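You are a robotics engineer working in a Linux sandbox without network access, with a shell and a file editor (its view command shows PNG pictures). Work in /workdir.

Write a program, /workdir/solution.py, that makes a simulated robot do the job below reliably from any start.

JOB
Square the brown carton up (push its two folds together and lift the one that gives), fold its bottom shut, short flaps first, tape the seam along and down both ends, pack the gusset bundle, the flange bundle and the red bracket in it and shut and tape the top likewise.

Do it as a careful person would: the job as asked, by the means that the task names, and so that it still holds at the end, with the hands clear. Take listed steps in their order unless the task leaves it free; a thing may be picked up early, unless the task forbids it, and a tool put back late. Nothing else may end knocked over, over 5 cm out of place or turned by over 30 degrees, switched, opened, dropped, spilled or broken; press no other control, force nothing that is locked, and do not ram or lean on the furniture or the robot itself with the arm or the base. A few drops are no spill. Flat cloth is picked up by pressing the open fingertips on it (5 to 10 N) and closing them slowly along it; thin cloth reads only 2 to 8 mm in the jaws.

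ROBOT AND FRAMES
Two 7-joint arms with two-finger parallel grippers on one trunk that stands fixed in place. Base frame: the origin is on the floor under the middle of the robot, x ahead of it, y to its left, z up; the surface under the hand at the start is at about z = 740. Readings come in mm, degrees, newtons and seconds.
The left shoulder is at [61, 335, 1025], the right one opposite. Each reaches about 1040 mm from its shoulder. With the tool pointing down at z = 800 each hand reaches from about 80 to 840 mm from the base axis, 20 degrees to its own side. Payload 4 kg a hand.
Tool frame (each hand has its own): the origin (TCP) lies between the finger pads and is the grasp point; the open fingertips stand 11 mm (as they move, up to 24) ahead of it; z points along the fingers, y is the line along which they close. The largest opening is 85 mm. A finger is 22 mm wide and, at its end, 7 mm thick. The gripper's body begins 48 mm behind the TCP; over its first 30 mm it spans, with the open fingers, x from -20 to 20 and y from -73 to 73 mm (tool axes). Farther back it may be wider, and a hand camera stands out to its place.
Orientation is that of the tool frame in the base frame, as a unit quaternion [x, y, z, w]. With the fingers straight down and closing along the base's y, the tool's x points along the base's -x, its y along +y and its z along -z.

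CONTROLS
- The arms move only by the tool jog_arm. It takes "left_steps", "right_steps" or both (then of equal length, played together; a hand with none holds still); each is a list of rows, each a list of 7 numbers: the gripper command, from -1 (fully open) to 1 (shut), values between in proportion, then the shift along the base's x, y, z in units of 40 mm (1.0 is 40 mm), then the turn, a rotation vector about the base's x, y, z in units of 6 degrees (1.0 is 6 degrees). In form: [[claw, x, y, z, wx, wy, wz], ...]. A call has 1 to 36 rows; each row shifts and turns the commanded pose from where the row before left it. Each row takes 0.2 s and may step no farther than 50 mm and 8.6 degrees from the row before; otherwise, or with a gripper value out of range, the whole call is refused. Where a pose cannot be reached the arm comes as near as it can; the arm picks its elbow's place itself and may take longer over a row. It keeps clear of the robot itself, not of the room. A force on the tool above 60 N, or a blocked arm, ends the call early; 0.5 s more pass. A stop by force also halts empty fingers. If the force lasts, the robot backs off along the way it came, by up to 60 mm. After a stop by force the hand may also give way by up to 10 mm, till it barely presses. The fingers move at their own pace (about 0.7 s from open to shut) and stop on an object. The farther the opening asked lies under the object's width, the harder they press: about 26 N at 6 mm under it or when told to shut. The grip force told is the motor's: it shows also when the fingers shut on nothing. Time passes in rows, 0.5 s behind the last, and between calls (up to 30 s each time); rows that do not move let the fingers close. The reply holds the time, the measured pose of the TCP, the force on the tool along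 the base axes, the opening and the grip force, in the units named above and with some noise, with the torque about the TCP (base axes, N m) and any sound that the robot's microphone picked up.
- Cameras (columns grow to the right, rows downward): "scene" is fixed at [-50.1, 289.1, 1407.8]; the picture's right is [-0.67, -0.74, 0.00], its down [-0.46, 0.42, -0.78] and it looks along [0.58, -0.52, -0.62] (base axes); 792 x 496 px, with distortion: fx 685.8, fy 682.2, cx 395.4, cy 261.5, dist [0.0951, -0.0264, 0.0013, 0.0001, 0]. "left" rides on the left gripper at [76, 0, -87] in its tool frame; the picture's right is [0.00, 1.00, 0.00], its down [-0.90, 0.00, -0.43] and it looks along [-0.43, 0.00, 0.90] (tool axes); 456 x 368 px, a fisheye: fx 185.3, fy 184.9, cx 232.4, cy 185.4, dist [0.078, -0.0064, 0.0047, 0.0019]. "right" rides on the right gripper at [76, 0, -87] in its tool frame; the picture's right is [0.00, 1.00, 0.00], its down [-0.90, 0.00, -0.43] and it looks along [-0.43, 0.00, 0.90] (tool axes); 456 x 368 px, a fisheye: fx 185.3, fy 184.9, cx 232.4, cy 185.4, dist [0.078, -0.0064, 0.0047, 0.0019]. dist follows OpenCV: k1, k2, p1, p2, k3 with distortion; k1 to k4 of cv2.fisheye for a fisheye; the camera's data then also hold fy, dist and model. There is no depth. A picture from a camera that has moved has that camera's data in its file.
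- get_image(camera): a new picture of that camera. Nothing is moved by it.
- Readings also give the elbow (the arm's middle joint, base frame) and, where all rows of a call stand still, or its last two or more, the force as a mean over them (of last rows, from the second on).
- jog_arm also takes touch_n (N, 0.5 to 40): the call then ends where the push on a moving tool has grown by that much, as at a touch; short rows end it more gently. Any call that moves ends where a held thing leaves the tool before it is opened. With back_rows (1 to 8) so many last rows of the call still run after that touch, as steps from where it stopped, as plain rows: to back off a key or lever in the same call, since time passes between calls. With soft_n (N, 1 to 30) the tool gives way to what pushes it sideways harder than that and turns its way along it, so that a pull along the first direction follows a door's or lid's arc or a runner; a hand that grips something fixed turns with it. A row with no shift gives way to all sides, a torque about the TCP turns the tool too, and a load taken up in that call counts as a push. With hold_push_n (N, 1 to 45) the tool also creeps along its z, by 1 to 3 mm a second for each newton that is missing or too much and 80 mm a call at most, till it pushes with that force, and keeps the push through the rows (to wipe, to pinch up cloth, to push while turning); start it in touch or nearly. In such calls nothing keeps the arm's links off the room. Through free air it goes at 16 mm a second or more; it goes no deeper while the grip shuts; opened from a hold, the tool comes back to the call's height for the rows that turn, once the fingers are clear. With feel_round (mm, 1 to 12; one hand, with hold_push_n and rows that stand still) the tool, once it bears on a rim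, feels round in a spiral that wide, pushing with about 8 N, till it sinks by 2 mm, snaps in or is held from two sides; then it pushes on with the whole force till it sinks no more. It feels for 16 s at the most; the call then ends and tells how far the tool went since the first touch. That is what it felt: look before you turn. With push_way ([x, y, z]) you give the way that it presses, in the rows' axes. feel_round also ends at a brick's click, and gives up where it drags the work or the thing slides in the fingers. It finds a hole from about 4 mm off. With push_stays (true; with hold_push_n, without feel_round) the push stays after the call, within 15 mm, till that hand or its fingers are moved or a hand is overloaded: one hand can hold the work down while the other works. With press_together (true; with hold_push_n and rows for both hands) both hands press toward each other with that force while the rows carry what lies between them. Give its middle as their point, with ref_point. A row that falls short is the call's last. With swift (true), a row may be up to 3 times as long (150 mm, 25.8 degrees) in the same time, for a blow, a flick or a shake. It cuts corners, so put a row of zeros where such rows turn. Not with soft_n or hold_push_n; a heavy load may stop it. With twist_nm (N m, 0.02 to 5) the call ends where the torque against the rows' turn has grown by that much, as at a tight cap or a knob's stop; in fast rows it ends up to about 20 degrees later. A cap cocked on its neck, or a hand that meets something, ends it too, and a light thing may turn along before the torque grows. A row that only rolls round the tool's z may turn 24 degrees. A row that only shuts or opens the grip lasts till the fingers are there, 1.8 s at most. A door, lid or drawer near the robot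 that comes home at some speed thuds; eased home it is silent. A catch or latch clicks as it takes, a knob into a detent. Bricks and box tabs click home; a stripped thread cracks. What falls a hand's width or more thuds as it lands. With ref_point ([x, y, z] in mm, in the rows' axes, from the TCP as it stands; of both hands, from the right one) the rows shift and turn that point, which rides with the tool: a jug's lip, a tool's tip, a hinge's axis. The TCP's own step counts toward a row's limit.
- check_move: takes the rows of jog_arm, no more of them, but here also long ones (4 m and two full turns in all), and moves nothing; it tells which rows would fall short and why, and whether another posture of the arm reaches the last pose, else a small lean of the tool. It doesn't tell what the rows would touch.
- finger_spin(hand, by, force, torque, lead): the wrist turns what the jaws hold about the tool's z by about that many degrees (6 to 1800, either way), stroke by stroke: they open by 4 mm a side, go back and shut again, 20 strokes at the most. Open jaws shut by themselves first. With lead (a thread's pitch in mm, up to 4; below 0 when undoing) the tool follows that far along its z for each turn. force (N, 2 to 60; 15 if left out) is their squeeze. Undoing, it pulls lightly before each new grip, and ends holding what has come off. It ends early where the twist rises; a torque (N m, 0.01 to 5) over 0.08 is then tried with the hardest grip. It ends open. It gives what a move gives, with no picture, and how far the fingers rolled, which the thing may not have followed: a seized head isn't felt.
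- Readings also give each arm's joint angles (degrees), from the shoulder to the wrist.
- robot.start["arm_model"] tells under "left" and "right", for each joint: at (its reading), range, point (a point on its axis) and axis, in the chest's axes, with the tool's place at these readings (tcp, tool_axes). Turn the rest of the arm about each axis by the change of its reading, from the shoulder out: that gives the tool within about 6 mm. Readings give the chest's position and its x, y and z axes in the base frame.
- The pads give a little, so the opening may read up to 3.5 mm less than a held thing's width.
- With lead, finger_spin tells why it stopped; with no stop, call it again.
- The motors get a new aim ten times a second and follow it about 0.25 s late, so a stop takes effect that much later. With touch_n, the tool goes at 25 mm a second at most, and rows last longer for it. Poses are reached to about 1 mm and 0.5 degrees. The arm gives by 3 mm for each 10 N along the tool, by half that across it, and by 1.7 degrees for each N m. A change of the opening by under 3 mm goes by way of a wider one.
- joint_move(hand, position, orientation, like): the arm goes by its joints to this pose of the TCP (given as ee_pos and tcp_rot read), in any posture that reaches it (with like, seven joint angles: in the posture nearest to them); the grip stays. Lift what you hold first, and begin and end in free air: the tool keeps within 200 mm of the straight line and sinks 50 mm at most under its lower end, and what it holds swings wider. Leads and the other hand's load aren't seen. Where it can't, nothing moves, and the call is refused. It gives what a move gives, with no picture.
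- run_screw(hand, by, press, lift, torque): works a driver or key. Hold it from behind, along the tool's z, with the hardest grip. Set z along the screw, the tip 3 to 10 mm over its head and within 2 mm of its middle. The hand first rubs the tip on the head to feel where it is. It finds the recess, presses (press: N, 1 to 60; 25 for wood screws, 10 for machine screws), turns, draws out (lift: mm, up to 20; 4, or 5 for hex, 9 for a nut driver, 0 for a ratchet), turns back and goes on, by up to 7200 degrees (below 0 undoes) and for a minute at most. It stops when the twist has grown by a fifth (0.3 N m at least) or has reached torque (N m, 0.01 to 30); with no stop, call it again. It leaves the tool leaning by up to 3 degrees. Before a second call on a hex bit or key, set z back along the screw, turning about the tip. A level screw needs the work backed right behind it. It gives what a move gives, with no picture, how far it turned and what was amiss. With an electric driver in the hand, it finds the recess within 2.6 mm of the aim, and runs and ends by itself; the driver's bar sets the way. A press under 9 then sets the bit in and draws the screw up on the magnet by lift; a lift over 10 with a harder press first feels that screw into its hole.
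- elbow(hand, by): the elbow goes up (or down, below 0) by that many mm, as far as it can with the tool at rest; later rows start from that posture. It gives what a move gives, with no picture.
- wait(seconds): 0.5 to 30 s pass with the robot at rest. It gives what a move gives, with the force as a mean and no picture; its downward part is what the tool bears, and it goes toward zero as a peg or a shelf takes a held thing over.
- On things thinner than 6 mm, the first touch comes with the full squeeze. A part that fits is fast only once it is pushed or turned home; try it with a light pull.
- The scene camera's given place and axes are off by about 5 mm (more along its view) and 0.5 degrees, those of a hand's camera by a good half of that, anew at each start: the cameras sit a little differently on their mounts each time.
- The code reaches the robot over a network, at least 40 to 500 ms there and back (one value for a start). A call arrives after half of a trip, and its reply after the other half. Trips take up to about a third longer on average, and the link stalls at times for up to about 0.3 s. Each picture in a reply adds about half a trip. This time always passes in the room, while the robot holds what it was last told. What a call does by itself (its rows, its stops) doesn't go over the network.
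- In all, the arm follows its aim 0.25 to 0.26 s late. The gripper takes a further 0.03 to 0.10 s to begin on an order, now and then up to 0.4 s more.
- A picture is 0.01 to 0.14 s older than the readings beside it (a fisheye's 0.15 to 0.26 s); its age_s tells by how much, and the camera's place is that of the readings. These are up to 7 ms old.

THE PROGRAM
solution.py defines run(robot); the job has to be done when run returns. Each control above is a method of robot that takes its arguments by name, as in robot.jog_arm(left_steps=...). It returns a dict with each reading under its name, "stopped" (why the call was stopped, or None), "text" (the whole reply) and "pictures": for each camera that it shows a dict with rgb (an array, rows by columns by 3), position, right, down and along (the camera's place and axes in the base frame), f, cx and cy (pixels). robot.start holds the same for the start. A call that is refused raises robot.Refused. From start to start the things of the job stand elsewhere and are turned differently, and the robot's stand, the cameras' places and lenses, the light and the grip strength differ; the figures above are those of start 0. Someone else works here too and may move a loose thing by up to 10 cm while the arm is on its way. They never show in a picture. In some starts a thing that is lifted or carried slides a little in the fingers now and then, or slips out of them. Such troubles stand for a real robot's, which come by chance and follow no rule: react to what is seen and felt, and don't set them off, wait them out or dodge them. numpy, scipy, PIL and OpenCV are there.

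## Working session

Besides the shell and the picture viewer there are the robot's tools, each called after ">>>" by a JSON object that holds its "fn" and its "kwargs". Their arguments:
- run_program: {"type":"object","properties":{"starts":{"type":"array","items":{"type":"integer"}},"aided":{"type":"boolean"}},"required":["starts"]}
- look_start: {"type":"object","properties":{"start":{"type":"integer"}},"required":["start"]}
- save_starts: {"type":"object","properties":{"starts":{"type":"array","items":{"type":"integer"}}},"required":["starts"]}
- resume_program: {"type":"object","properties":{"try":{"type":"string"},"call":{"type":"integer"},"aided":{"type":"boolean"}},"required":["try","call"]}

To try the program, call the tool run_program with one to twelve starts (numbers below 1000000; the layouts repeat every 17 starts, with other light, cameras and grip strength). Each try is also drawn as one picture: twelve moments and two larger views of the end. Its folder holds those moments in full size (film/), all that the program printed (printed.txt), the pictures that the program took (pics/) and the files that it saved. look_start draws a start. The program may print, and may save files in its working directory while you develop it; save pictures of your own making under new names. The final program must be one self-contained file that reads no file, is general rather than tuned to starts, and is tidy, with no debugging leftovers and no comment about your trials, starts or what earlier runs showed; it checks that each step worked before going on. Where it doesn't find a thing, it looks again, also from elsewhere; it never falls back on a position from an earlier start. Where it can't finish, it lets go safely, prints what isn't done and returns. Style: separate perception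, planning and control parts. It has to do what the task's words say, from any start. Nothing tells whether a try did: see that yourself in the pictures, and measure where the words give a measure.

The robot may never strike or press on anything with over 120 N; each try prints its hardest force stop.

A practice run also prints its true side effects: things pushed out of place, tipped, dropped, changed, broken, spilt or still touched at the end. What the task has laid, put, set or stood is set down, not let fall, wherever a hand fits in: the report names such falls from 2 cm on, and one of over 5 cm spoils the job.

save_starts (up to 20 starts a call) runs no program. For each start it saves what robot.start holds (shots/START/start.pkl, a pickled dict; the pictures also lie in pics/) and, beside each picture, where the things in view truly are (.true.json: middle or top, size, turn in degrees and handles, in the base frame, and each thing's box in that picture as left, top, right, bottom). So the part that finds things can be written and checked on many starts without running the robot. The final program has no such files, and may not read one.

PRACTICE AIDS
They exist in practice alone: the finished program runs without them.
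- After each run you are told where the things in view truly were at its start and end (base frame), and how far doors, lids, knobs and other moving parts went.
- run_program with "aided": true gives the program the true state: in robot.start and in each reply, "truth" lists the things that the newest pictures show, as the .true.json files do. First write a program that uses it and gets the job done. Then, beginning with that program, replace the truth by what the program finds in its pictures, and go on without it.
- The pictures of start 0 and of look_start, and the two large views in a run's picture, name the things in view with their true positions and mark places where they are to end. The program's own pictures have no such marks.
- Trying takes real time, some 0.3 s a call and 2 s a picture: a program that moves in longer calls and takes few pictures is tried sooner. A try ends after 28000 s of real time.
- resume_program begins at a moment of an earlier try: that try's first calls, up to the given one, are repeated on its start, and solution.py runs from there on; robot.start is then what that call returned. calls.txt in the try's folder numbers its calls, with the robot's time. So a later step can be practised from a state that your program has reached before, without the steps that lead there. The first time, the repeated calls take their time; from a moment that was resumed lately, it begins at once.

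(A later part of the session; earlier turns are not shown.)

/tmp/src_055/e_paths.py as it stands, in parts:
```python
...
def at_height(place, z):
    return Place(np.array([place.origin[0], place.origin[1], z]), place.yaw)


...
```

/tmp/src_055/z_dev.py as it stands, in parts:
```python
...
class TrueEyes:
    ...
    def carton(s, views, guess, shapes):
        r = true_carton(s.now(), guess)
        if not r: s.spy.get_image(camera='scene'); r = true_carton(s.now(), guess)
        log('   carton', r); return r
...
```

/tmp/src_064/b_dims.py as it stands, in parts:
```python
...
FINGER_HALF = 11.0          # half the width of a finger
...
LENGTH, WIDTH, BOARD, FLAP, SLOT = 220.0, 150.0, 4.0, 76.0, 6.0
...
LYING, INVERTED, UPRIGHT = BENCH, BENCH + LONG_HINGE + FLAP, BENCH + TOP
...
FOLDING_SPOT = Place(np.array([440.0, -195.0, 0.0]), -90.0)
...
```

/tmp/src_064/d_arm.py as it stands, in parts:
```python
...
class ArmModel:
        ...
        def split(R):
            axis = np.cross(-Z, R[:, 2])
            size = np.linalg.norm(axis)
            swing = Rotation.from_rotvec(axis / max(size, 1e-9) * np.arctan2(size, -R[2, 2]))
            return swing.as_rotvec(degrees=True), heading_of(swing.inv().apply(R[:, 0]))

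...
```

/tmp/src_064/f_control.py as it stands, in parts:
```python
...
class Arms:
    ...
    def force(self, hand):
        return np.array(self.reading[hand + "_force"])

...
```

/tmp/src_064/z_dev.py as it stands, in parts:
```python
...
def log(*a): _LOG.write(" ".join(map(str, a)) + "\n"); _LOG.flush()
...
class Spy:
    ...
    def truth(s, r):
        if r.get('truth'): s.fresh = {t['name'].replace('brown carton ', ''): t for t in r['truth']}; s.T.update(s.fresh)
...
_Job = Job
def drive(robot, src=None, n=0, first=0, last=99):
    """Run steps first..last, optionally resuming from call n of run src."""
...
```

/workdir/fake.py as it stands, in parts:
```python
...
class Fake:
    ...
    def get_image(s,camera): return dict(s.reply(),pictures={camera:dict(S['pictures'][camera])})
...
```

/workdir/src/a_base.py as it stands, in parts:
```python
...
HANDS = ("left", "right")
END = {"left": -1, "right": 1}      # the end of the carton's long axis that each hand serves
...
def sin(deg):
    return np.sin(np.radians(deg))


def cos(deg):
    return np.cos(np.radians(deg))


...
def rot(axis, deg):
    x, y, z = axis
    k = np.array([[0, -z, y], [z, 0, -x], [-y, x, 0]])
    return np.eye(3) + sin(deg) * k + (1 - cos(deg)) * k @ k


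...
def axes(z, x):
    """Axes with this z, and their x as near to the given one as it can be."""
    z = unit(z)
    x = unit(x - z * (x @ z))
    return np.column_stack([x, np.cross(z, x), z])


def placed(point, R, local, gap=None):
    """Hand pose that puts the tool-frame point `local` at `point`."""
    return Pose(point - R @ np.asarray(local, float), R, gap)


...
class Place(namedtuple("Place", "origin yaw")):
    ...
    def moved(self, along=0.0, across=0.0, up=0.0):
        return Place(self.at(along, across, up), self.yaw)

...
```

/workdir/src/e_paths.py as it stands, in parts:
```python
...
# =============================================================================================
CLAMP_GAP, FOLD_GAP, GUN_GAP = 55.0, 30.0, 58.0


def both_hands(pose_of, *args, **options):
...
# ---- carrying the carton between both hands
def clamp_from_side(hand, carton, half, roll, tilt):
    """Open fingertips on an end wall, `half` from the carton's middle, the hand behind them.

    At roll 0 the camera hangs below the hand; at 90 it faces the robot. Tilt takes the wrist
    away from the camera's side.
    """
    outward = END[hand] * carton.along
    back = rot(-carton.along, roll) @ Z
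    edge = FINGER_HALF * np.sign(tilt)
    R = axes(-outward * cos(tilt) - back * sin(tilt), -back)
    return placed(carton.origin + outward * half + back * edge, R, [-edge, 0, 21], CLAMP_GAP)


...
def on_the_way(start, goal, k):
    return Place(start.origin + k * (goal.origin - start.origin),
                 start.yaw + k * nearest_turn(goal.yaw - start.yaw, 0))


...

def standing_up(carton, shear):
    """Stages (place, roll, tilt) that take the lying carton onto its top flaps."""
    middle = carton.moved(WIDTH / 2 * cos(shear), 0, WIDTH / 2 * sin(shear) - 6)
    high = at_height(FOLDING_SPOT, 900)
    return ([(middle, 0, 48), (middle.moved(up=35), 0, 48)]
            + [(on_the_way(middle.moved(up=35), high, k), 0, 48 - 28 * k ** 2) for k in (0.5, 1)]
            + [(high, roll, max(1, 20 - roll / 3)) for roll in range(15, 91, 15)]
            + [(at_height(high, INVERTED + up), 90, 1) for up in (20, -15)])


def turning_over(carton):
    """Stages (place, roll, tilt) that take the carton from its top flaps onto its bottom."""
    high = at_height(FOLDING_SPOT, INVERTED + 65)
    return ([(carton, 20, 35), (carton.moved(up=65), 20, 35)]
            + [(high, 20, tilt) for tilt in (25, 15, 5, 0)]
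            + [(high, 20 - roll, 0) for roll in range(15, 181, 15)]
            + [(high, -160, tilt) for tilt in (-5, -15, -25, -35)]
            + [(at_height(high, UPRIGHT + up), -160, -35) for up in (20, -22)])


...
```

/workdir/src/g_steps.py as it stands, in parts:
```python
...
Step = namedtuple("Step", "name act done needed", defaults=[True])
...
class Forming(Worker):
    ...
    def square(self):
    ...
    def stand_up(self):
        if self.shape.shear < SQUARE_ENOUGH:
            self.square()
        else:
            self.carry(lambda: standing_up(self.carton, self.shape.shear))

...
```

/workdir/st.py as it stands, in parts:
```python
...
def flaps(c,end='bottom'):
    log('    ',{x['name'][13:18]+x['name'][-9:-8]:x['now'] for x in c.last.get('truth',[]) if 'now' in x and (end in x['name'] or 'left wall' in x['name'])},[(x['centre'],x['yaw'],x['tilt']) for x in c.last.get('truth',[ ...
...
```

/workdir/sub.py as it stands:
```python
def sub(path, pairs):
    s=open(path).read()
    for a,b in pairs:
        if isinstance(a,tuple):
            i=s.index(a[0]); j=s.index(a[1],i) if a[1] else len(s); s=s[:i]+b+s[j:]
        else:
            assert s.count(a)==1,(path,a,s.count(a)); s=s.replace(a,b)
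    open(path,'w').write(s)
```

```bash
cd /workdir && rm -rf /tmp/src_067 && cp -r src /tmp/src_067 && python3 - <<'E'
from sub import sub
sub('src/e_paths.py', [
('''def clamp_from_side(hand, carton, half, roll, tilt):''', '''def clamp_from_side(hand, carton, half, roll, tilt, skew=0.0):'''),
('''    away from the camera's side.
    """
    outward = END[hand] * carton.along
    back = rot(-carton.along, roll) @ Z
    edge = FINGER_HALF * np.sign(tilt)
    R = axes(-outward * cos(tilt) - back * sin(tilt), -back)
    return placed(carton.origin + outward * half + back * edge, R, [-edge, 0, 21], CLAMP_GAP)
''', '''    away from the camera's side, and skew the whole right hand.
    """
    outward = END[hand] * carton.along
    back = rot(-carton.along, roll) @ Z
    edge = FINGER_HALF * np.sign(tilt)
    R = axes(-outward * cos(tilt) - back * sin(tilt), -back)
    point = carton.origin + outward * half + back * (edge + skew * (hand == "right"))
    return placed(point, R, [-edge, 0, 21], CLAMP_GAP)
'''),
(('def standing_up(carton, shear):', 'def turning_over(carton):'), '''def standing_up(carton, shear):
    """Stages (place, roll, tilt, skew) that take the lying carton onto its top flaps.

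    The right hand presses higher than the left one, so that they keep the carton square.
    """
    middle = carton.moved(WIDTH / 2 * cos(shear), 0, WIDTH / 2 * sin(shear) - 6)
    lift, high = middle.moved(up=35), at_height(FOLDING_SPOT, 900)
    stages = ([(middle, 0, 48), (lift, 0, 48)]
              + [(on_the_way(lift, high, k), 0, 48 - 28 * k ** 2) for k in (0.5, 1)]
              + [(high, roll, max(1, 20 - roll / 3)) for roll in range(15, 91, 15)]
              + [(at_height(high, INVERTED + up), 90, 1) for up in (20, -15)])
    return [(*stage, SKEW) for stage in stages]


'''),
('CLAMP_GAP, FOLD_GAP, GUN_GAP = 55.0, 30.0, 58.0\n', 'CLAMP_GAP, FOLD_GAP, GUN_GAP = 55.0, 30.0, 58.0\nSKEW = 14.0\n'),
])
E
cat > t2.py <<'E'
START = int(os.getcwd().split('start')[-1]) if 'start' in os.getcwd() else 0
def probe(job):
    arms = job.arms; old = arms.move
    def show(label):
        r = arms.robot.r.get_image(camera='scene'); arms.robot.truth(r); T = arms.robot.fresh
        sh = [T[k].get('now') for k in ('left wall', 'right wall') if k in T]
        log('   @@', label, 'shear', sh[:1], 'tilt', T.get('brown carton', {}).get('tilt'), 'z', [T[k]['centre'][2] for k in ('left wall', 'right wall') if k in T], 'F', [round(float(np.linalg.norm(arms.force(h))), 1) for h in HANDS])
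    def move(paths, **kw):
        if kw == dict(turn=28):
            show('clamped'); n = len(paths['left'])
            for a, b in ((0, 1), (1, 2), (2, 3), (3, 5), (5, n)):
                stop = old({h: p[a:b] for h, p in paths.items()}, turn=28); show(f'stage {b}')
            return stop
        return old(paths, **kw)
    arms.move = move
    job.stand_up(); arms.move = old
def run(robot):
    if START in (79, 103, 123): globals()['SKEW'] = 14.0
    if START in (75, 116, 106): globals()['SKEW'] = 8.0
    if START in (92, 82, 89): globals()['SKEW'] = 20.0
    old = _Job.steps
    _Job.steps = lambda self: [old(self)[0], Step('probe', lambda: probe(self), self.is_inverted)]
    drive(robot)
E
./build.sh t2.py
```

```text
(no output)
```

>>> {"fn": "run_program", "kwargs": {"starts": [133,109,123,103,75,116,92,82], "aided": true}}

```text
start 133: the program crashed; ended at 65 s after 19 calls; force stops 0; side effects: none; picture: runs/068_start133/film.png
truly, at the start (base frame, mm): brown carton middle [488.0, -124.0, 742.0], turned -75.0 degrees; gusset bundle middle [370.0, 203.0, 754.0], turned -87.0 degrees; brown carton inside top [448.0, -135.0, 818.0], turned -75.0 degrees; flange bundle middle [465.0, 207.0, 757.0], turned -87.0 degrees; red bracket middle [560.0, 211.0, 763.0], turned -87.0 degrees; green goods tray middle [465.0, 207.0, 745.0], turned -87.0 degrees; brown carton back wall middle [527.0, -269.0, 751.0], turned to 178.0 degrees (shut 90.0, open 0.0); brown carton back bottom flap middle [444.0, -291.0, 751.0], turned to 0.0 degrees (shut 90.0, open 0.0); brown carton back top flap middle [610.0, -246.0, 751.0], turned to 0.0 degrees (shut 90.0, open 0.0); brown carton left wall middle [479.0, -90.0, 748.0], turned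 to 2.0 degrees (shut 90.0, open 0.0); brown carton front bottom flap middle [405.0, -146.0, 742.0], turned to 0.0 degrees (shut 90.0, open 0.0); brown carton left bottom flap middle [400.0, -111.0, 748.0], turned to 0.0 degrees (shut 90.0, open 0.0); brown carton front top flap middle [572.0, -101.0, 742.0], turned to 0.0 degrees (shut 90.0, open 0.0); brown carton left top flap middle [559.0, -69.0, 748.0], turned to 0.0 degrees (shut 90.0, open 0.0); red tape gun middle [482.0, -471.0, 769.0], turned -6.0 degrees; carton leaflet middle [836.0, -70.0, 873.0], turned -83.0 degrees
truly, at the end (base frame, mm): brown carton middle [529.0, -271.0, 742.0], turned -75.0 degrees; gusset bundle middle [370.0, 203.0, 754.0], turned -87.0 degrees; flange bundle middle [465.0, 207.0, 757.0], turned -87.0 degrees; red bracket middle [560.0, 211.0, 763.0], turned -87.0 degrees; brown carton back bottom flap middle [451.0, -316.0, 894.0], turned to -0.0 degrees (shut 90.0, open 0.0); brown carton back wall middle [535.0, -294.0, 894.0], turned to 99.2 degrees (shut 90.0, open 0.0); brown carton back top flap middle [618.0, -272.0, 894.0], turned to -0.0 degrees (shut 90.0, open 0.0); brown carton left wall middle [503.0, -175.0, 818.0], turned to 80.8 degrees (shut 90.0, open 0.0); brown carton left top flap middle [583.0, -154.0, 818.0], turned to -0.0 degrees (shut 90.0, open 0.0); brown carton left bottom flap middle [424.0, -196.0, 818.0], turned to -0.0 degrees (shut 90.0, open 0.0); brown carton right bottom flap middle [481.0, -412.0, 817.0], turned to -0.0 degrees (shut 90.0, open 0.0); brown carton right wall middle [560.0, -391.0, 817.0], turned to 80.8 degrees (shut 90.0, open 0.0); brown carton right top flap middle [640.0, -370.0, 817.0], turned to -0.0 degrees (shut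 90.0, open 0.0); brown carton front bottom flap middle [445.0, -293.0, 742.0], turned to 0.0 degrees (shut 90.0, open 0.0); brown carton front top flap middle [612.0, -249.0, 742.0], turned to 0.0 degrees (shut 90.0, open 0.0); red tape gun middle [480.0, -476.0, 769.0], turned -6.0 degrees
truly, parts that move: brown carton back wall turns from 90 (shut) to 0 (open) degrees: 178 at the start, 45 to 178 on the way, 99.2 at the end; brown carton back bottom flap turns from 90 (shut) to 0 (open) degrees: 0 at the start, 0 to 0 on the way, -0 at the end; brown carton back top flap turns from 90 (shut) to 0 (open) degrees: 0 at the start, 0 to 0 on the way, -0 at the end; brown carton left wall turns from 90 (shut) to 0 (open) degrees: 2 at the start, 2 to 135 on the way, 80.8 at the end; brown carton front bottom flap turns from 90 (shut) to 0 (open) degrees: 0 at the start, 0 to 0 on the way, 0 at the end; brown carton left bottom flap turns from 90 (shut) to 0 (open) degrees: 0 at the start, 0 to 0 on the way, -0 at the end; brown carton front top flap turns from 90 (shut) to 0 (open) degrees: 0 at the start, 0 to 0 on the way, 0 at the end; brown carton left top flap turns from 90 (shut) to 0 (open) degrees: 0 at the start, 0 to 0 on the way, -0 at the end
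Traceback (most recent call last):
  File "solution.py", line 2071, in run
    drive(robot)
    ~~~~~^^^^^^^
  File "solution.py", line 2045, in drive
    try: _run(spy)
         ~~~~^^^^^
  File "solution.py", line 1929, in run
    if any(earlier.needed for earlier in undone) or not job.perform(step):
                                                        ~~~~~~~~~~~^^^^^^
  File "solution.py", line 1918, in perform
    self.attempt(step, step.act)
    ~~~~~~~~~~~~^^^^^^^^^^^^^^^^
  File "solution.py", line 1910, in attempt
    return part()
  File "solution.py", line 2039, in go
    log(f'=== step {i} {step.name} from call {spy.n}'); step.act()
                                                        ~~~~~~~~^^
  File "solution.py", line 2070, in <lambda>
    _Job.steps = lambda self: [old(self)[0], Step('probe', lambda: probe(self), self.is_inverted)]
                                                                   ~~~~~^^^^^^
  File "solution.py", line 2064, in probe
    job.stand_up(); arms.move = old
    ~~~~~~~~~~~~^^
  File "solution.py", line 1512, in stand_up
    self.carry(lambda: standing_up(self.carton, self.shape.shear))
    ~~~~~~~~~~^^^^^^^^^^^^^^^^^^^^^^^^^^^^^^^^^^^^^^^^^^^^^^^^^^^^
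  File "solution.py", line 1502, in carry
    beside, tight, *way, down = self.reach_carton(plan, spot)
                                ~~~~~~~~~~~~~~~~~^^^^^^^^^^^^
  File "solution.py", line 1417, in reach_carton
    self.arms.prepare(in_turn(plan()))
    ~~~~~~~~~~~~~~~~~^^^^^^^^^^^^^^^^^
  File "solution.py", line 1296, in prepare
    self.fly(highs, rest=0)
    ~~~~~~~~^^^^^^^^^^^^^^^
  File "solution.py", line 1251, in fly
    return self.move({hand: resampled(self.aim[hand], flight, count)
           ~~~~~~~~~^^^^^^^^^^^^^^^^^^^^^^^^^^^^^^^^^^^^^^^^^^^^^^^^
TypeError: probe.<locals>.move() takes 1 positional argument but 4 were given

start 109: the program crashed; ended at 64 s after 19 calls; force stops 0; side effects: none; picture: runs/068_start109/film.png
truly, at the start (base frame, mm): brown carton middle [493.0, -79.0, 742.0], turned -66.0 degrees; gusset bundle middle [507.0, 215.0, 754.0], turned -106.0 degrees; brown carton inside top [455.0, -97.0, 818.0], turned -66.0 degrees; flange bundle middle [599.0, 189.0, 757.0], turned -106.0 degrees; red bracket middle [690.0, 164.0, 763.0], turned -106.0 degrees; green goods tray middle [599.0, 189.0, 745.0], turned -106.0 degrees; brown carton back wall middle [556.0, -216.0, 751.0], turned to 178.0 degrees (shut 90.0, open 0.0); brown carton back bottom flap middle [477.0, -251.0, 751.0], turned to 0.0 degrees (shut 90.0, open 0.0); brown carton right wall middle [570.0, -248.0, 744.0], turned to 2.0 degrees (shut 90.0, open 0.0); brown carton right bottom flap middle [495.0, -282.0, 744.0], turned to -0.0 degrees (shut 90.0, open 0.0); brown carton back top flap middle [634.0, -180.0, 751.0], turned to 0.0 degrees (shut 90.0, open 0.0); brown carton front bottom flap middle [415.0, -115.0, 742.0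], turned to 0.0 degrees (shut 90.0, open 0.0); brown carton left wall middle [479.0, -47.0, 748.0], turned to 2.0 degrees (shut 90.0, open 0.0); brown carton right top flap middle [645.0, -213.0, 744.0], turned to -0.0 degrees (shut 90.0, open 0.0); brown carton left bottom flap middle [404.0, -81.0, 748.0], turned to 0.0 degrees (shut 90.0, open 0.0); brown carton front top flap middle [572.0, -43.0, 742.0], turned to 0.0 degrees (shut 90.0, open 0.0)
truly, at the end (base frame, mm): brown carton middle [558.0, -220.0, 742.0], turned -66.0 degrees; gusset bundle middle [507.0, 215.0, 754.0], turned -106.0 degrees; flange bundle middle [599.0, 189.0, 757.0], turned -106.0 degrees; red bracket middle [690.0, 164.0, 763.0], turned -106.0 degrees; brown carton back bottom flap middle [490.0, -278.0, 893.0], turned to -0.0 degrees (shut 90.0, open 0.0); brown carton back wall middle [568.0, -243.0, 893.0], turned to 99.6 degrees (shut 90.0, open 0.0); brown carton back top flap middle [647.0, -207.0, 893.0], turned to -0.0 degrees (shut 90.0, open 0.0); brown carton left wall middle [517.0, -130.0, 818.0], turned to 80.4 degrees (shut 90.0, open 0.0); brown carton left top flap middle [592.0, -96.0, 818.0], turned to -0.0 degrees (shut 90.0, open 0.0); brown carton left bottom flap middle [442.0, -164.0, 818.0], turned to -0.0 degrees (shut 90.0, open 0.0); brown carton right bottom flap middle [534.0, -367.0, 817.0], turned to -0.0 degrees (shut 90.0, open 0.0); brown carton right wall middle [609.0, -334.0, 817.0], turned to 80.4 degrees (shut 90.0, open 0.0); brown carton right top flap middle [684.0, -300.0, 817.0], turned to -0.0 degrees (shut 90.0, open 0.0); brown carton front bottom flap middle [479.0, -256.0, 742.0], turned to 0.6 degrees (shut 90.0, open 0.0);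 brown carton front top flap middle [637.0, -185.0, 742.0], turned to 0.1 degrees (shut 90.0, open 0.0); red tape gun middle [569.0, -507.0, 769.0], turned 22.0 degrees
truly, parts that move: brown carton back wall turns from 90 (shut) to 0 (open) degrees: 178 at the start, 45 to 178 on the way, 99.6 at the end; brown carton back bottom flap turns from 90 (shut) to 0 (open) degrees: 0 at the start, 0 to 0 on the way, -0 at the end; brown carton right wall turns from 90 (shut) to 0 (open) degrees: 2 at the start, 2 to 135 on the way, 80.4 at the end; brown carton right bottom flap turns from 90 (shut) to 0 (open) degrees: -0 at the start, -0 to -0 on the way, -0 at the end; brown carton back top flap turns from 90 (shut) to 0 (open) degrees: 0 at the start, 0 to 0 on the way, -0 at the end; brown carton front bottom flap turns from 90 (shut) to 0 (open) degrees: 0 at the start, 0 to 0.6 on the way, 0.6 at the end; brown carton left wall turns from 90 (shut) to 0 (open) degrees: 2 at the start, 2 to 135 on the way, 80.4 at the end; brown carton right top flap turns from 90 (shut) to 0 (open) degrees: -0 at the start, -0 to -0 on the way, -0 at the end
Traceback (most recent call last):
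  File "solution.py", line 2071, in run
    drive(robot)
    ~~~~~^^^^^^^
  File "solution.py", line 2045, in drive
    try: _run(spy)
         ~~~~^^^^^
  File "solution.py", line 1929, in run
    if any(earlier.needed for earlier in undone) or not job.perform(step):
                                                        ~~~~~~~~~~~^^^^^^
  File "solution.py", line 1918, in perform
    self.attempt(step, step.act)
    ~~~~~~~~~~~~^^^^^^^^^^^^^^^^
  File "solution.py", line 1910, in attempt
    return part()
  File "solution.py", line 2039, in go
    log(f'=== step {i} {step.name} from call {spy.n}'); step.act()
                                                        ~~~~~~~~^^
  File "solution.py", line 2070, in <lambda>
    _Job.steps = lambda self: [old(self)[0], Step('probe', lambda: probe(self), self.is_inverted)]
                                                                   ~~~~~^^^^^^
  File "solution.py", line 2064, in probe
    job.stand_up(); arms.move = old
    ~~~~~~~~~~~~^^
  File "solution.py", line 1512, in stand_up
    self.carry(lambda: standing_up(self.carton, self.shape.shear))
    ~~~~~~~~~~^^^^^^^^^^^^^^^^^^^^^^^^^^^^^^^^^^^^^^^^^^^^^^^^^^^^
  File "solution.py", line 1502, in carry
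    beside, tight, *way, down = self.reach_carton(plan, spot)
                                ~~~~~~~~~~~~~~~~~^^^^^^^^^^^^
  File "solution.py", line 1417, in reach_carton
    self.arms.prepare(in_turn(plan()))
    ~~~~~~~~~~~~~~~~~^^^^^^^^^^^^^^^^^
  File "solution.py", line 1296, in prepare
    self.fly(highs, rest=0)
    ~~~~~~~~^^^^^^^^^^^^^^^
  File "solution.py", line 1251, in fly
    return self.move({hand: resampled(self.aim[hand], flight, count)
           ~~~~~~~~~^^^^^^^^^^^^^^^^^^^^^^^^^^^^^^^^^^^^^^^^^^^^^^^^
TypeError: probe.<locals>.move() takes 1 positional argument but 4 were given

start 123: the program crashed; ended at 66 s after 19 calls; force stops 0; side effects: none; picture: runs/068_start123/film.png
truly, at the start (base frame, mm): brown carton middle [424.0, -170.0, 742.0], turned -66.0 degrees; gusset bundle middle [382.0, 123.0, 754.0], turned -60.0 degrees; brown carton inside top [386.0, -187.0, 818.0], turned -66.0 degrees; flange bundle middle [464.0, 171.0, 757.0], turned -60.0 degrees; red bracket middle [547.0, 218.0, 763.0], turned -60.0 degrees; brown carton back wall middle [485.0, -307.0, 751.0], turned to 178.0 degrees (shut 90.0, open 0.0); brown carton back top flap middle [564.0, -272.0, 751.0], turned to 0.0 degrees (shut 90.0, open 0.0); brown carton front top flap middle [503.0, -135.0, 742.0], turned to 0.0 degrees (shut 90.0, open 0.0); brown carton back bottom flap middle [406.0, -342.0, 751.0], turned to 0.0 degrees (shut 90.0, open 0.0); brown carton left wall middle [410.0, -138.0, 748.0], turned to 2.0 degrees (shut 90.0, open 0.0); brown carton left top flap middle [486.0, -105.0, 748.0], turned to 0.0 degrees (shut 90.0, open 0.0); green goods tray middle [464.0, 171.0, 745.0], turned -60.0 degrees; brown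 carton front bottom flap middle [345.0, -205.0, 742.0], turned to 0.0 degrees (shut 90.0, open 0.0); brown carton left bottom flap middle [335.0, -171.0, 748.0], turned to 0.0 degrees (shut 90.0, open 0.0); carton leaflet middle [800.0, -234.0, 873.0], turned -96.0 degrees; red tape gun middle [476.0, -529.0, 769.0], turned -8.0 degrees
truly, at the end (base frame, mm): brown carton middle [487.0, -312.0, 742.0], turned -67.0 degrees; gusset bundle middle [382.0, 123.0, 754.0], turned -60.0 degrees; flange bundle middle [464.0, 171.0, 757.0], turned -60.0 degrees; red bracket middle [547.0, 218.0, 763.0], turned -60.0 degrees; brown carton back wall middle [497.0, -334.0, 893.0], turned to 99.5 degrees (shut 90.0, open 0.0); brown carton back bottom flap middle [418.0, -369.0, 893.0], turned to 0.0 degrees (shut 90.0, open 0.0); brown carton back top flap middle [576.0, -300.0, 893.0], turned to 0.0 degrees (shut 90.0, open 0.0); brown carton left wall middle [448.0, -220.0, 818.0], turned to 80.5 degrees (shut 90.0, open 0.0); brown carton left bottom flap middle [372.0, -253.0, 818.0], turned to 0.0 degrees (shut 90.0, open 0.0); brown carton right wall middle [537.0, -426.0, 817.0], turned to 80.5 degrees (shut 90.0, open 0.0); brown carton right bottom flap middle [461.0, -458.0, 817.0], turned to -0.0 degrees (shut 90.0, open 0.0); brown carton left top flap middle [523.0, -188.0, 818.0], turned to 0.0 degrees (shut 90.0, open 0.0); brown carton right top flap middle [612.0, -393.0, 817.0], turned to -0.0 degrees (shut 90.0, open 0.0); brown carton front bottom flap middle [408.0, -346.0, 742.0], turned to 0.0 degrees (shut 90.0, open 0.0); green goods tray middle [464.0, 171.0, 745.0], turned -60.0 degrees; brown carton front top flap middle [567.0, -278.0, 742.0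], turned to 0.1 degrees (shut 90.0, open 0.0)
truly, parts that move: brown carton back wall turns from 90 (shut) to 0 (open) degrees: 178 at the start, 45 to 178 on the way, 99.5 at the end; brown carton back top flap turns from 90 (shut) to 0 (open) degrees: 0 at the start, 0 to 0 on the way, 0 at the end; brown carton front top flap turns from 90 (shut) to 0 (open) degrees: 0 at the start, 0 to 0.1 on the way, 0.1 at the end; brown carton back bottom flap turns from 90 (shut) to 0 (open) degrees: 0 at the start, 0 to 0 on the way, 0 at the end; brown carton left wall turns from 90 (shut) to 0 (open) degrees: 2 at the start, 2 to 135 on the way, 80.5 at the end; brown carton left top flap turns from 90 (shut) to 0 (open) degrees: 0 at the start, 0 to 0 on the way, 0 at the end; brown carton front bottom flap turns from 90 (shut) to 0 (open) degrees: 0 at the start, 0 to 0 on the way, 0 at the end; brown carton left bottom flap turns from 90 (shut) to 0 (open) degrees: 0 at the start, 0 to 0 on the way, 0 at the end
Traceback (most recent call last):
  File "solution.py", line 2071, in run
    drive(robot)
    ~~~~~^^^^^^^
  File "solution.py", line 2045, in drive
    try: _run(spy)
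         ~~~~^^^^^
  File "solution.py", line 1929, in run
    if any(earlier.needed for earlier in undone) or not job.perform(step):
                                                        ~~~~~~~~~~~^^^^^^
  File "solution.py", line 1918, in perform
    self.attempt(step, step.act)
    ~~~~~~~~~~~~^^^^^^^^^^^^^^^^
  File "solution.py", line 1910, in attempt
    return part()
  File "solution.py", line 2039, in go
    log(f'=== step {i} {step.name} from call {spy.n}'); step.act()
                                                        ~~~~~~~~^^
  File "solution.py", line 2070, in <lambda>
    _Job.steps = lambda self: [old(self)[0], Step('probe', lambda: probe(self), self.is_inverted)]
                                                                   ~~~~~^^^^^^
  File "solution.py", line 2064, in probe
    job.stand_up(); arms.move = old
    ~~~~~~~~~~~~^^
  File "solution.py", line 1512, in stand_up
    self.carry(lambda: standing_up(self.carton, self.shape.shear))
    ~~~~~~~~~~^^^^^^^^^^^^^^^^^^^^^^^^^^^^^^^^^^^^^^^^^^^^^^^^^^^^
  File "solution.py", line 1502, in carry
    beside, tight, *way, down = self.reach_carton(plan, spot)
                                ~~~~~~~~~~~~~~~~~^^^^^^^^^^^^
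  File "solution.py", line 1417, in reach_carton
    self.arms.prepare(in_turn(plan()))
    ~~~~~~~~~~~~~~~~~^^^^^^^^^^^^^^^^^
  File "solution.py", line 1296, in prepare
    self.fly(highs, rest=0)
    ~~~~~~~~^^^^^^^^^^^^^^^
  File "solution.py", line 1251, in fly
    return self.move({hand: resampled(self.aim[hand], flight, count)
           ~~~~~~~~~^^^^^^^^^^^^^^^^^^^^^^^^^^^^^^^^^^^^^^^^^^^^^^^^
TypeError: probe.<locals>.move() takes 1 positional argument but 4 were given

start 103: the program crashed; ended at 113 s after 34 calls; force stops 0; side effects: none; picture: runs/068_start103/film.png
truly, at the start (base frame, mm): gusset bundle middle [311.0, 7.0, 754.0], turned -89.0 degrees; brown carton inside top [324.0, -200.0, 818.0], turned -97.0 degrees; flange bundle middle [406.0, 8.0, 757.0], turned -89.0 degrees; red bracket middle [501.0, 9.0, 763.0], turned -89.0 degrees; red tape gun middle [452.0, -542.0, 769.0], turned -12.0 degrees; brown carton right top flap middle [426.0, -398.0, 744.0], turned to -0.0 degrees (shut 90.0, open 0.0); brown carton back top flap middle [434.0, -363.0, 751.0], turned to 0.0 degrees (shut 90.0, open 0.0); green goods tray middle [406.0, 8.0, 745.0], turned -89.0 degrees; brown carton right wall middle [344.0, -389.0, 744.0], turned to 2.0 degrees (shut 90.0, open 0.0); brown carton back wall middle [348.0, -354.0, 751.0], turned to 178.0 degrees (shut 90.0, open 0.0); brown carton right bottom flap middle [262.0, -379.0, 744.0], turned to -0.0 degrees (shut 90.0, open 0.0); brown carton back bottom flap middle [263.0, -344.0, 751.0], turned to 0.0 degrees (shut 90.0, open 0.0); brown carton front top flap middle [451.0, -214.0, 742.0], turned to 0.0 degrees (shut 90.0, open 0.0); brown carton left wall middle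 [369.0, -170.0, 748.0], turned to 2.0 degrees (shut 90.0, open 0.0); brown carton left bottom flap middle [288.0, -160.0, 748.0], turned to 0.0 degrees (shut 90.0, open 0.0); brown carton left top flap middle [451.0, -179.0, 748.0], turned to 0.0 degrees (shut 90.0, open 0.0)
truly, at the end (base frame, mm): brown carton middle [347.0, -371.0, 742.0], turned -96.0 degrees; gusset bundle middle [311.0, 7.0, 754.0], turned -89.0 degrees; flange bundle middle [406.0, 8.0, 757.0], turned -89.0 degrees; red bracket middle [501.0, 9.0, 763.0], turned -89.0 degrees; brown carton back wall middle [345.0, -390.0, 894.0], turned to 97.5 degrees (shut 90.0, open 0.0); brown carton back top flap middle [431.0, -400.0, 894.0], turned to 0.0 degrees (shut 90.0, open 0.0); brown carton back bottom flap middle [259.0, -380.0, 894.0], turned to 0.0 degrees (shut 90.0, open 0.0); brown carton left wall middle [359.0, -269.0, 818.0], turned to 82.5 degrees (shut 90.0, open 0.0); brown carton left top flap middle [441.0, -279.0, 818.0], turned to 0.0 degrees (shut 90.0, open 0.0); brown carton left bottom flap middle [277.0, -260.0, 818.0], turned to 0.0 degrees (shut 90.0, open 0.0); brown carton right wall middle [333.0, -492.0, 818.0], turned to 82.5 degrees (shut 90.0, open 0.0); brown carton right top flap middle [415.0, -500.0, 818.0], turned to 1.3 degrees (shut 90.0, open 0.0); brown carton right bottom flap middle [252.0, -482.0, 818.0], turned to 0.0 degrees (shut 90.0, open 0.0); brown carton front top flap middle [433.0, -381.0, 742.0], turned to 0.1 degrees (shut 90.0, open 0.0); brown carton front bottom flap middle [261.0, -361.0, 742.0], turned to 0.0 degrees (shut 90.0, open 0.0); red tape gun middle [452.0, -542.0, 769.0], turned -12.0 degrees
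truly, parts that move: brown carton right top flap turns from 90 (shut) to 0 (open) degrees: -0 at the start, -0 to 1.3 on the way, 1.3 at the end; brown carton back top flap turns from 90 (shut) to 0 (open) degrees: 0 at the start, 0 to 0 on the way, 0 at the end; brown carton right wall turns from 90 (shut) to 0 (open) degrees: 2 at the start, 2 to 135 on the way, 82.5 at the end; brown carton back wall turns from 90 (shut) to 0 (open) degrees: 178 at the start, 45 to 178 on the way, 97.5 at the end; brown carton right bottom flap turns from 90 (shut) to 0 (open) degrees: -0 at the start, -0 to -0 on the way, 0 at the end; brown carton back bottom flap turns from 90 (shut) to 0 (open) degrees: 0 at the start, 0 to 0 on the way, 0 at the end; brown carton front top flap turns from 90 (shut) to 0 (open) degrees: 0 at the start, 0 to 0.1 on the way, 0.1 at the end; brown carton left wall turns from 90 (shut) to 0 (open) degrees: 2 at the start, 2 to 135 on the way, 82.5 at the end
Trying to square the carton up: there was no room for the fingers beside a fold.
Not yet done: square the carton up.
Traceback (most recent call last):
  File "solution.py", line 2071, in run
    drive(robot)
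    ~~~~~^^^^^^^
  File "solution.py", line 2045, in drive
    try: _run(spy)
         ~~~~^^^^^
  File "solution.py", line 1929, in run
    if any(earlier.needed for earlier in undone) or not job.perform(step):
                                                        ~~~~~~~~~~~^^^^^^
  File "solution.py", line 1918, in perform
    self.attempt(step, step.act)
    ~~~~~~~~~~~~^^^^^^^^^^^^^^^^
  File "solution.py", line 1910, in attempt
    return part()
  File "solution.py", line 2039, in go
    log(f'=== step {i} {step.name} from call {spy.n}'); step.act()
                                                        ~~~~~~~~^^
  File "solution.py", line 2070, in <lambda>
    _Job.steps = lambda self: [old(self)[0], Step('probe', lambda: probe(self), self.is_inverted)]
                                                                   ~~~~~^^^^^^
  File "solution.py", line 2064, in probe
    job.stand_up(); arms.move = old
    ~~~~~~~~~~~~^^
  File "solution.py", line 1512, in stand_up
    self.carry(lambda: standing_up(self.carton, self.shape.shear))
    ~~~~~~~~~~^^^^^^^^^^^^^^^^^^^^^^^^^^^^^^^^^^^^^^^^^^^^^^^^^^^^
  File "solution.py", line 1502, in carry
    beside, tight, *way, down = self.reach_carton(plan, spot)
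                                ~~~~~~~~~~~~~~~~~^^^^^^^^^^^^
  File "solution.py", line 1417, in reach_carton
    self.arms.prepare(in_turn(plan()))
    ~~~~~~~~~~~~~~~~~^^^^^^^^^^^^^^^^^
  File "solution.py", line 1296, in prepare
    self.fly(highs, rest=0)
    ~~~~~~~~^^^^^^^^^^^^^^^
  File "solution.py", line 1251, in fly
    return self.move({hand: resampled(self.aim[hand], flight, count)
           ~~~~~~~~~^^^^^^^^^^^^^^^^^^^^^^^^^^^^^^^^^^^^^^^^^^^^^^^^
TypeError: probe.<locals>.move() takes 1 positional argument but 4 were given

start 75: the program crashed; ended at 63 s after 19 calls; force stops 0; side effects: none; picture: runs/068_start75/film.png
truly, at the start (base frame, mm): brown carton middle [493.0, -79.0, 742.0], turned -66.0 degrees; gusset bundle middle [508.0, 214.0, 754.0], turned -106.0 degrees; brown carton inside top [455.0, -97.0, 818.0], turned -66.0 degrees; flange bundle middle [599.0, 189.0, 757.0], turned -106.0 degrees; red bracket middle [691.0, 163.0, 763.0], turned -106.0 degrees; brown carton back wall middle [555.0, -216.0, 751.0], turned to 178.0 degrees (shut 90.0, open 0.0); brown carton back bottom flap middle [477.0, -251.0, 751.0], turned to 0.0 degrees (shut 90.0, open 0.0); brown carton right wall middle [570.0, -248.0, 744.0], turned to 2.0 degrees (shut 90.0, open 0.0); brown carton right bottom flap middle [495.0, -282.0, 744.0], turned to -0.0 degrees (shut 90.0, open 0.0); brown carton back top flap middle [634.0, -180.0, 751.0], turned to 0.0 degrees (shut 90.0, open 0.0); brown carton front bottom flap middle [415.0, -115.0, 742.0], turned to 0.0 degrees (shut 90.0, open 0.0); brown carton left wall middle [479.0, -47.0, 748.0], turned to 2.0 degrees (shut 90.0, open 0.0); brown carton right top flap middle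 [645.0, -214.0, 744.0], turned to -0.0 degrees (shut 90.0, open 0.0); brown carton left bottom flap middle [404.0, -81.0, 748.0], turned to 0.0 degrees (shut 90.0, open 0.0); green goods tray middle [599.0, 189.0, 745.0], turned -106.0 degrees; brown carton front top flap middle [572.0, -44.0, 742.0], turned to 0.0 degrees (shut 90.0, open 0.0)
truly, at the end (base frame, mm): brown carton middle [558.0, -219.0, 742.0], turned -65.0 degrees; gusset bundle middle [508.0, 214.0, 754.0], turned -106.0 degrees; flange bundle middle [599.0, 189.0, 757.0], turned -106.0 degrees; red bracket middle [691.0, 163.0, 763.0], turned -106.0 degrees; brown carton back bottom flap middle [490.0, -278.0, 893.0], turned to 0.0 degrees (shut 90.0, open 0.0); brown carton back wall middle [569.0, -242.0, 893.0], turned to 99.8 degrees (shut 90.0, open 0.0); brown carton back top flap middle [647.0, -206.0, 893.0], turned to -0.0 degrees (shut 90.0, open 0.0); brown carton left wall middle [517.0, -128.0, 818.0], turned to 80.2 degrees (shut 90.0, open 0.0); brown carton left top flap middle [592.0, -94.0, 818.0], turned to -0.0 degrees (shut 90.0, open 0.0); brown carton left bottom flap middle [442.0, -163.0, 818.0], turned to 0.0 degrees (shut 90.0, open 0.0); brown carton right bottom flap middle [535.0, -366.0, 817.0], turned to -0.0 degrees (shut 90.0, open 0.0); brown carton right wall middle [610.0, -332.0, 817.0], turned to 80.2 degrees (shut 90.0, open 0.0); brown carton right top flap middle [685.0, -298.0, 817.0], turned to -0.0 degrees (shut 90.0, open 0.0); brown carton front bottom flap middle [479.0, -255.0, 742.0], turned to 0.0 degrees (shut 90.0, open 0.0); brown carton front top flap middle [636.0, -183.0, 742.0], turned to 0.1 degrees (shut 90.0, open 0.0); red tape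 gun middle [569.0, -507.0, 769.0], turned 22.0 degrees
truly, parts that move: brown carton back wall turns from 90 (shut) to 0 (open) degrees: 178 at the start, 45 to 178 on the way, 99.8 at the end; brown carton back bottom flap turns from 90 (shut) to 0 (open) degrees: 0 at the start, 0 to 0 on the way, 0 at the end; brown carton right wall turns from 90 (shut) to 0 (open) degrees: 2 at the start, 2 to 135 on the way, 80.2 at the end; brown carton right bottom flap turns from 90 (shut) to 0 (open) degrees: -0 at the start, -0 to -0 on the way, -0 at the end; brown carton back top flap turns from 90 (shut) to 0 (open) degrees: 0 at the start, 0 to 0 on the way, -0 at the end; brown carton front bottom flap turns from 90 (shut) to 0 (open) degrees: 0 at the start, 0 to 0.1 on the way, 0 at the end; brown carton left wall turns from 90 (shut) to 0 (open) degrees: 2 at the start, 2 to 135 on the way, 80.2 at the end; brown carton right top flap turns from 90 (shut) to 0 (open) degrees: -0 at the start, -0 to -0 on the way, -0 at the end
Traceback (most recent call last):
  File "solution.py", line 2071, in run
    drive(robot)
    ~~~~~^^^^^^^
  File "solution.py", line 2045, in drive
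    try: _run(spy)
         ~~~~^^^^^
  File "solution.py", line 1929, in run
    if any(earlier.needed for earlier in undone) or not job.perform(step):
                                                        ~~~~~~~~~~~^^^^^^
  File "solution.py", line 1918, in perform
    self.attempt(step, step.act)
    ~~~~~~~~~~~~^^^^^^^^^^^^^^^^
  File "solution.py", line 1910, in attempt
    return part()
  File "solution.py", line 2039, in go
    log(f'=== step {i} {step.name} from call {spy.n}'); step.act()
                                                        ~~~~~~~~^^
  File "solution.py", line 2070, in <lambda>
    _Job.steps = lambda self: [old(self)[0], Step('probe', lambda: probe(self), self.is_inverted)]
                                                                   ~~~~~^^^^^^
  File "solution.py", line 2064, in probe
    job.stand_up(); arms.move = old
    ~~~~~~~~~~~~^^
  File "solution.py", line 1512, in stand_up
    self.carry(lambda: standing_up(self.carton, self.shape.shear))
    ~~~~~~~~~~^^^^^^^^^^^^^^^^^^^^^^^^^^^^^^^^^^^^^^^^^^^^^^^^^^^^
  File "solution.py", line 1502, in carry
    beside, tight, *way, down = self.reach_carton(plan, spot)
                                ~~~~~~~~~~~~~~~~~^^^^^^^^^^^^
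  File "solution.py", line 1417, in reach_carton
    self.arms.prepare(in_turn(plan()))
    ~~~~~~~~~~~~~~~~~^^^^^^^^^^^^^^^^^
  File "solution.py", line 1296, in prepare
    self.fly(highs, rest=0)
    ~~~~~~~~^^^^^^^^^^^^^^^
  File "solution.py", line 1251, in fly
    return self.move({hand: resampled(self.aim[hand], flight, count)
           ~~~~~~~~~^^^^^^^^^^^^^^^^^^^^^^^^^^^^^^^^^^^^^^^^^^^^^^^^
TypeError: probe.<locals>.move() takes 1 positional argument but 4 were given

start 116: the program crashed; ended at 63 s after 18 calls; force stops 0; side effects: none; picture: runs/068_start116/film.png
truly, at the start (base frame, mm): gusset bundle middle [370.0, 203.0, 754.0], turned -87.0 degrees; brown carton inside top [448.0, -135.0, 818.0], turned -75.0 degrees; flange bundle middle [465.0, 207.0, 757.0], turned -87.0 degrees; red bracket middle [560.0, 211.0, 763.0], turned -87.0 degrees; brown carton left bottom flap middle [400.0, -111.0, 748.0], turned to 0.0 degrees (shut 90.0, open 0.0); brown carton front bottom flap middle [405.0, -146.0, 742.0], turned to 0.0 degrees (shut 90.0, open 0.0); brown carton left wall middle [479.0, -90.0, 748.0], turned to 2.0 degrees (shut 90.0, open 0.0); green goods tray middle [465.0, 207.0, 745.0], turned -87.0 degrees; brown carton back bottom flap middle [444.0, -291.0, 751.0], turned to 0.0 degrees (shut 90.0, open 0.0); brown carton back wall middle [527.0, -269.0, 751.0], turned to 178.0 degrees (shut 90.0, open 0.0); brown carton left top flap middle [559.0, -69.0, 748.0], turned to 0.0 degrees (shut 90.0, open 0.0); brown carton front top flap middle [572.0, -101.0, 742.0], turned to 0.0 degrees (shut 90.0, open 0.0); brown carton right bottom flap middle [457.0, -324.0, 744.0], turned to -0.0 degrees (shut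 90.0, open 0.0); brown carton right wall middle [536.0, -303.0, 744.0], turned to 2.0 degrees (shut 90.0, open 0.0); brown carton back top flap middle [610.0, -246.0, 751.0], turned to 0.0 degrees (shut 90.0, open 0.0); brown carton right top flap middle [616.0, -281.0, 744.0], turned to -0.0 degrees (shut 90.0, open 0.0)
truly, at the end (base frame, mm): brown carton middle [527.0, -269.0, 742.0], turned -75.0 degrees; gusset bundle middle [370.0, 203.0, 754.0], turned -87.0 degrees; flange bundle middle [465.0, 207.0, 757.0], turned -87.0 degrees; red bracket middle [560.0, 211.0, 763.0], turned -87.0 degrees; brown carton back bottom flap middle [450.0, -315.0, 893.0], turned to 0.0 degrees (shut 90.0, open 0.0); brown carton back wall middle [534.0, -293.0, 893.0], turned to 99.5 degrees (shut 90.0, open 0.0); brown carton back top flap middle [617.0, -271.0, 893.0], turned to 0.0 degrees (shut 90.0, open 0.0); brown carton left wall middle [502.0, -173.0, 818.0], turned to 80.5 degrees (shut 90.0, open 0.0); brown carton left top flap middle [582.0, -152.0, 818.0], turned to -0.0 degrees (shut 90.0, open 0.0); brown carton left bottom flap middle [422.0, -194.0, 818.0], turned to -0.0 degrees (shut 90.0, open 0.0); brown carton right bottom flap middle [479.0, -410.0, 817.0], turned to -0.0 degrees (shut 90.0, open 0.0); brown carton right wall middle [559.0, -389.0, 817.0], turned to 80.5 degrees (shut 90.0, open 0.0); brown carton right top flap middle [639.0, -368.0, 817.0], turned to -0.0 degrees (shut 90.0, open 0.0); brown carton front bottom flap middle [444.0, -292.0, 742.0], turned to 0.1 degrees (shut 90.0, open 0.0); brown carton front top flap middle [611.0, -247.0, 742.0], turned to 0.1 degrees (shut 90.0, open 0.0); red tape gun middle [480.0, -480.0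, 769.0], turned -7.0 degrees
truly, parts that move: brown carton left bottom flap turns from 90 (shut) to 0 (open) degrees: 0 at the start, 0 to 0 on the way, -0 at the end; brown carton front bottom flap turns from 90 (shut) to 0 (open) degrees: 0 at the start, 0 to 0.1 on the way, 0.1 at the end; brown carton left wall turns from 90 (shut) to 0 (open) degrees: 2 at the start, 2 to 135 on the way, 80.5 at the end; brown carton back bottom flap turns from 90 (shut) to 0 (open) degrees: 0 at the start, 0 to 0 on the way, 0 at the end; brown carton back wall turns from 90 (shut) to 0 (open) degrees: 178 at the start, 45 to 178 on the way, 99.5 at the end; brown carton left top flap turns from 90 (shut) to 0 (open) degrees: 0 at the start, 0 to 0 on the way, -0 at the end; brown carton front top flap turns from 90 (shut) to 0 (open) degrees: 0 at the start, 0 to 0.1 on the way, 0.1 at the end; brown carton right bottom flap turns from 90 (shut) to 0 (open) degrees: -0 at the start, -0 to -0 on the way, -0 at the end
Traceback (most recent call last):
  File "solution.py", line 2071, in run
    drive(robot)
    ~~~~~^^^^^^^
  File "solution.py", line 2045, in drive
    try: _run(spy)
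         ~~~~^^^^^
  File "solution.py", line 1929, in run
    if any(earlier.needed for earlier in undone) or not job.perform(step):
                                                        ~~~~~~~~~~~^^^^^^
  File "solution.py", line 1918, in perform
    self.attempt(step, step.act)
    ~~~~~~~~~~~~^^^^^^^^^^^^^^^^
  File "solution.py", line 1910, in attempt
    return part()
  File "solution.py", line 2039, in go
    log(f'=== step {i} {step.name} from call {spy.n}'); step.act()
                                                        ~~~~~~~~^^
  File "solution.py", line 2070, in <lambda>
    _Job.steps = lambda self: [old(self)[0], Step('probe', lambda: probe(self), self.is_inverted)]
                                                                   ~~~~~^^^^^^
  File "solution.py", line 2064, in probe
    job.stand_up(); arms.move = old
    ~~~~~~~~~~~~^^
  File "solution.py", line 1512, in stand_up
    self.carry(lambda: standing_up(self.carton, self.shape.shear))
    ~~~~~~~~~~^^^^^^^^^^^^^^^^^^^^^^^^^^^^^^^^^^^^^^^^^^^^^^^^^^^^
  File "solution.py", line 1502, in carry
    beside, tight, *way, down = self.reach_carton(plan, spot)
                                ~~~~~~~~~~~~~~~~~^^^^^^^^^^^^
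  File "solution.py", line 1417, in reach_carton
    self.arms.prepare(in_turn(plan()))
    ~~~~~~~~~~~~~~~~~^^^^^^^^^^^^^^^^^
  File "solution.py", line 1296, in prepare
    self.fly(highs, rest=0)
    ~~~~~~~~^^^^^^^^^^^^^^^
  File "solution.py", line 1251, in fly
    return self.move({hand: resampled(self.aim[hand], flight, count)
           ~~~~~~~~~^^^^^^^^^^^^^^^^^^^^^^^^^^^^^^^^^^^^^^^^^^^^^^^^
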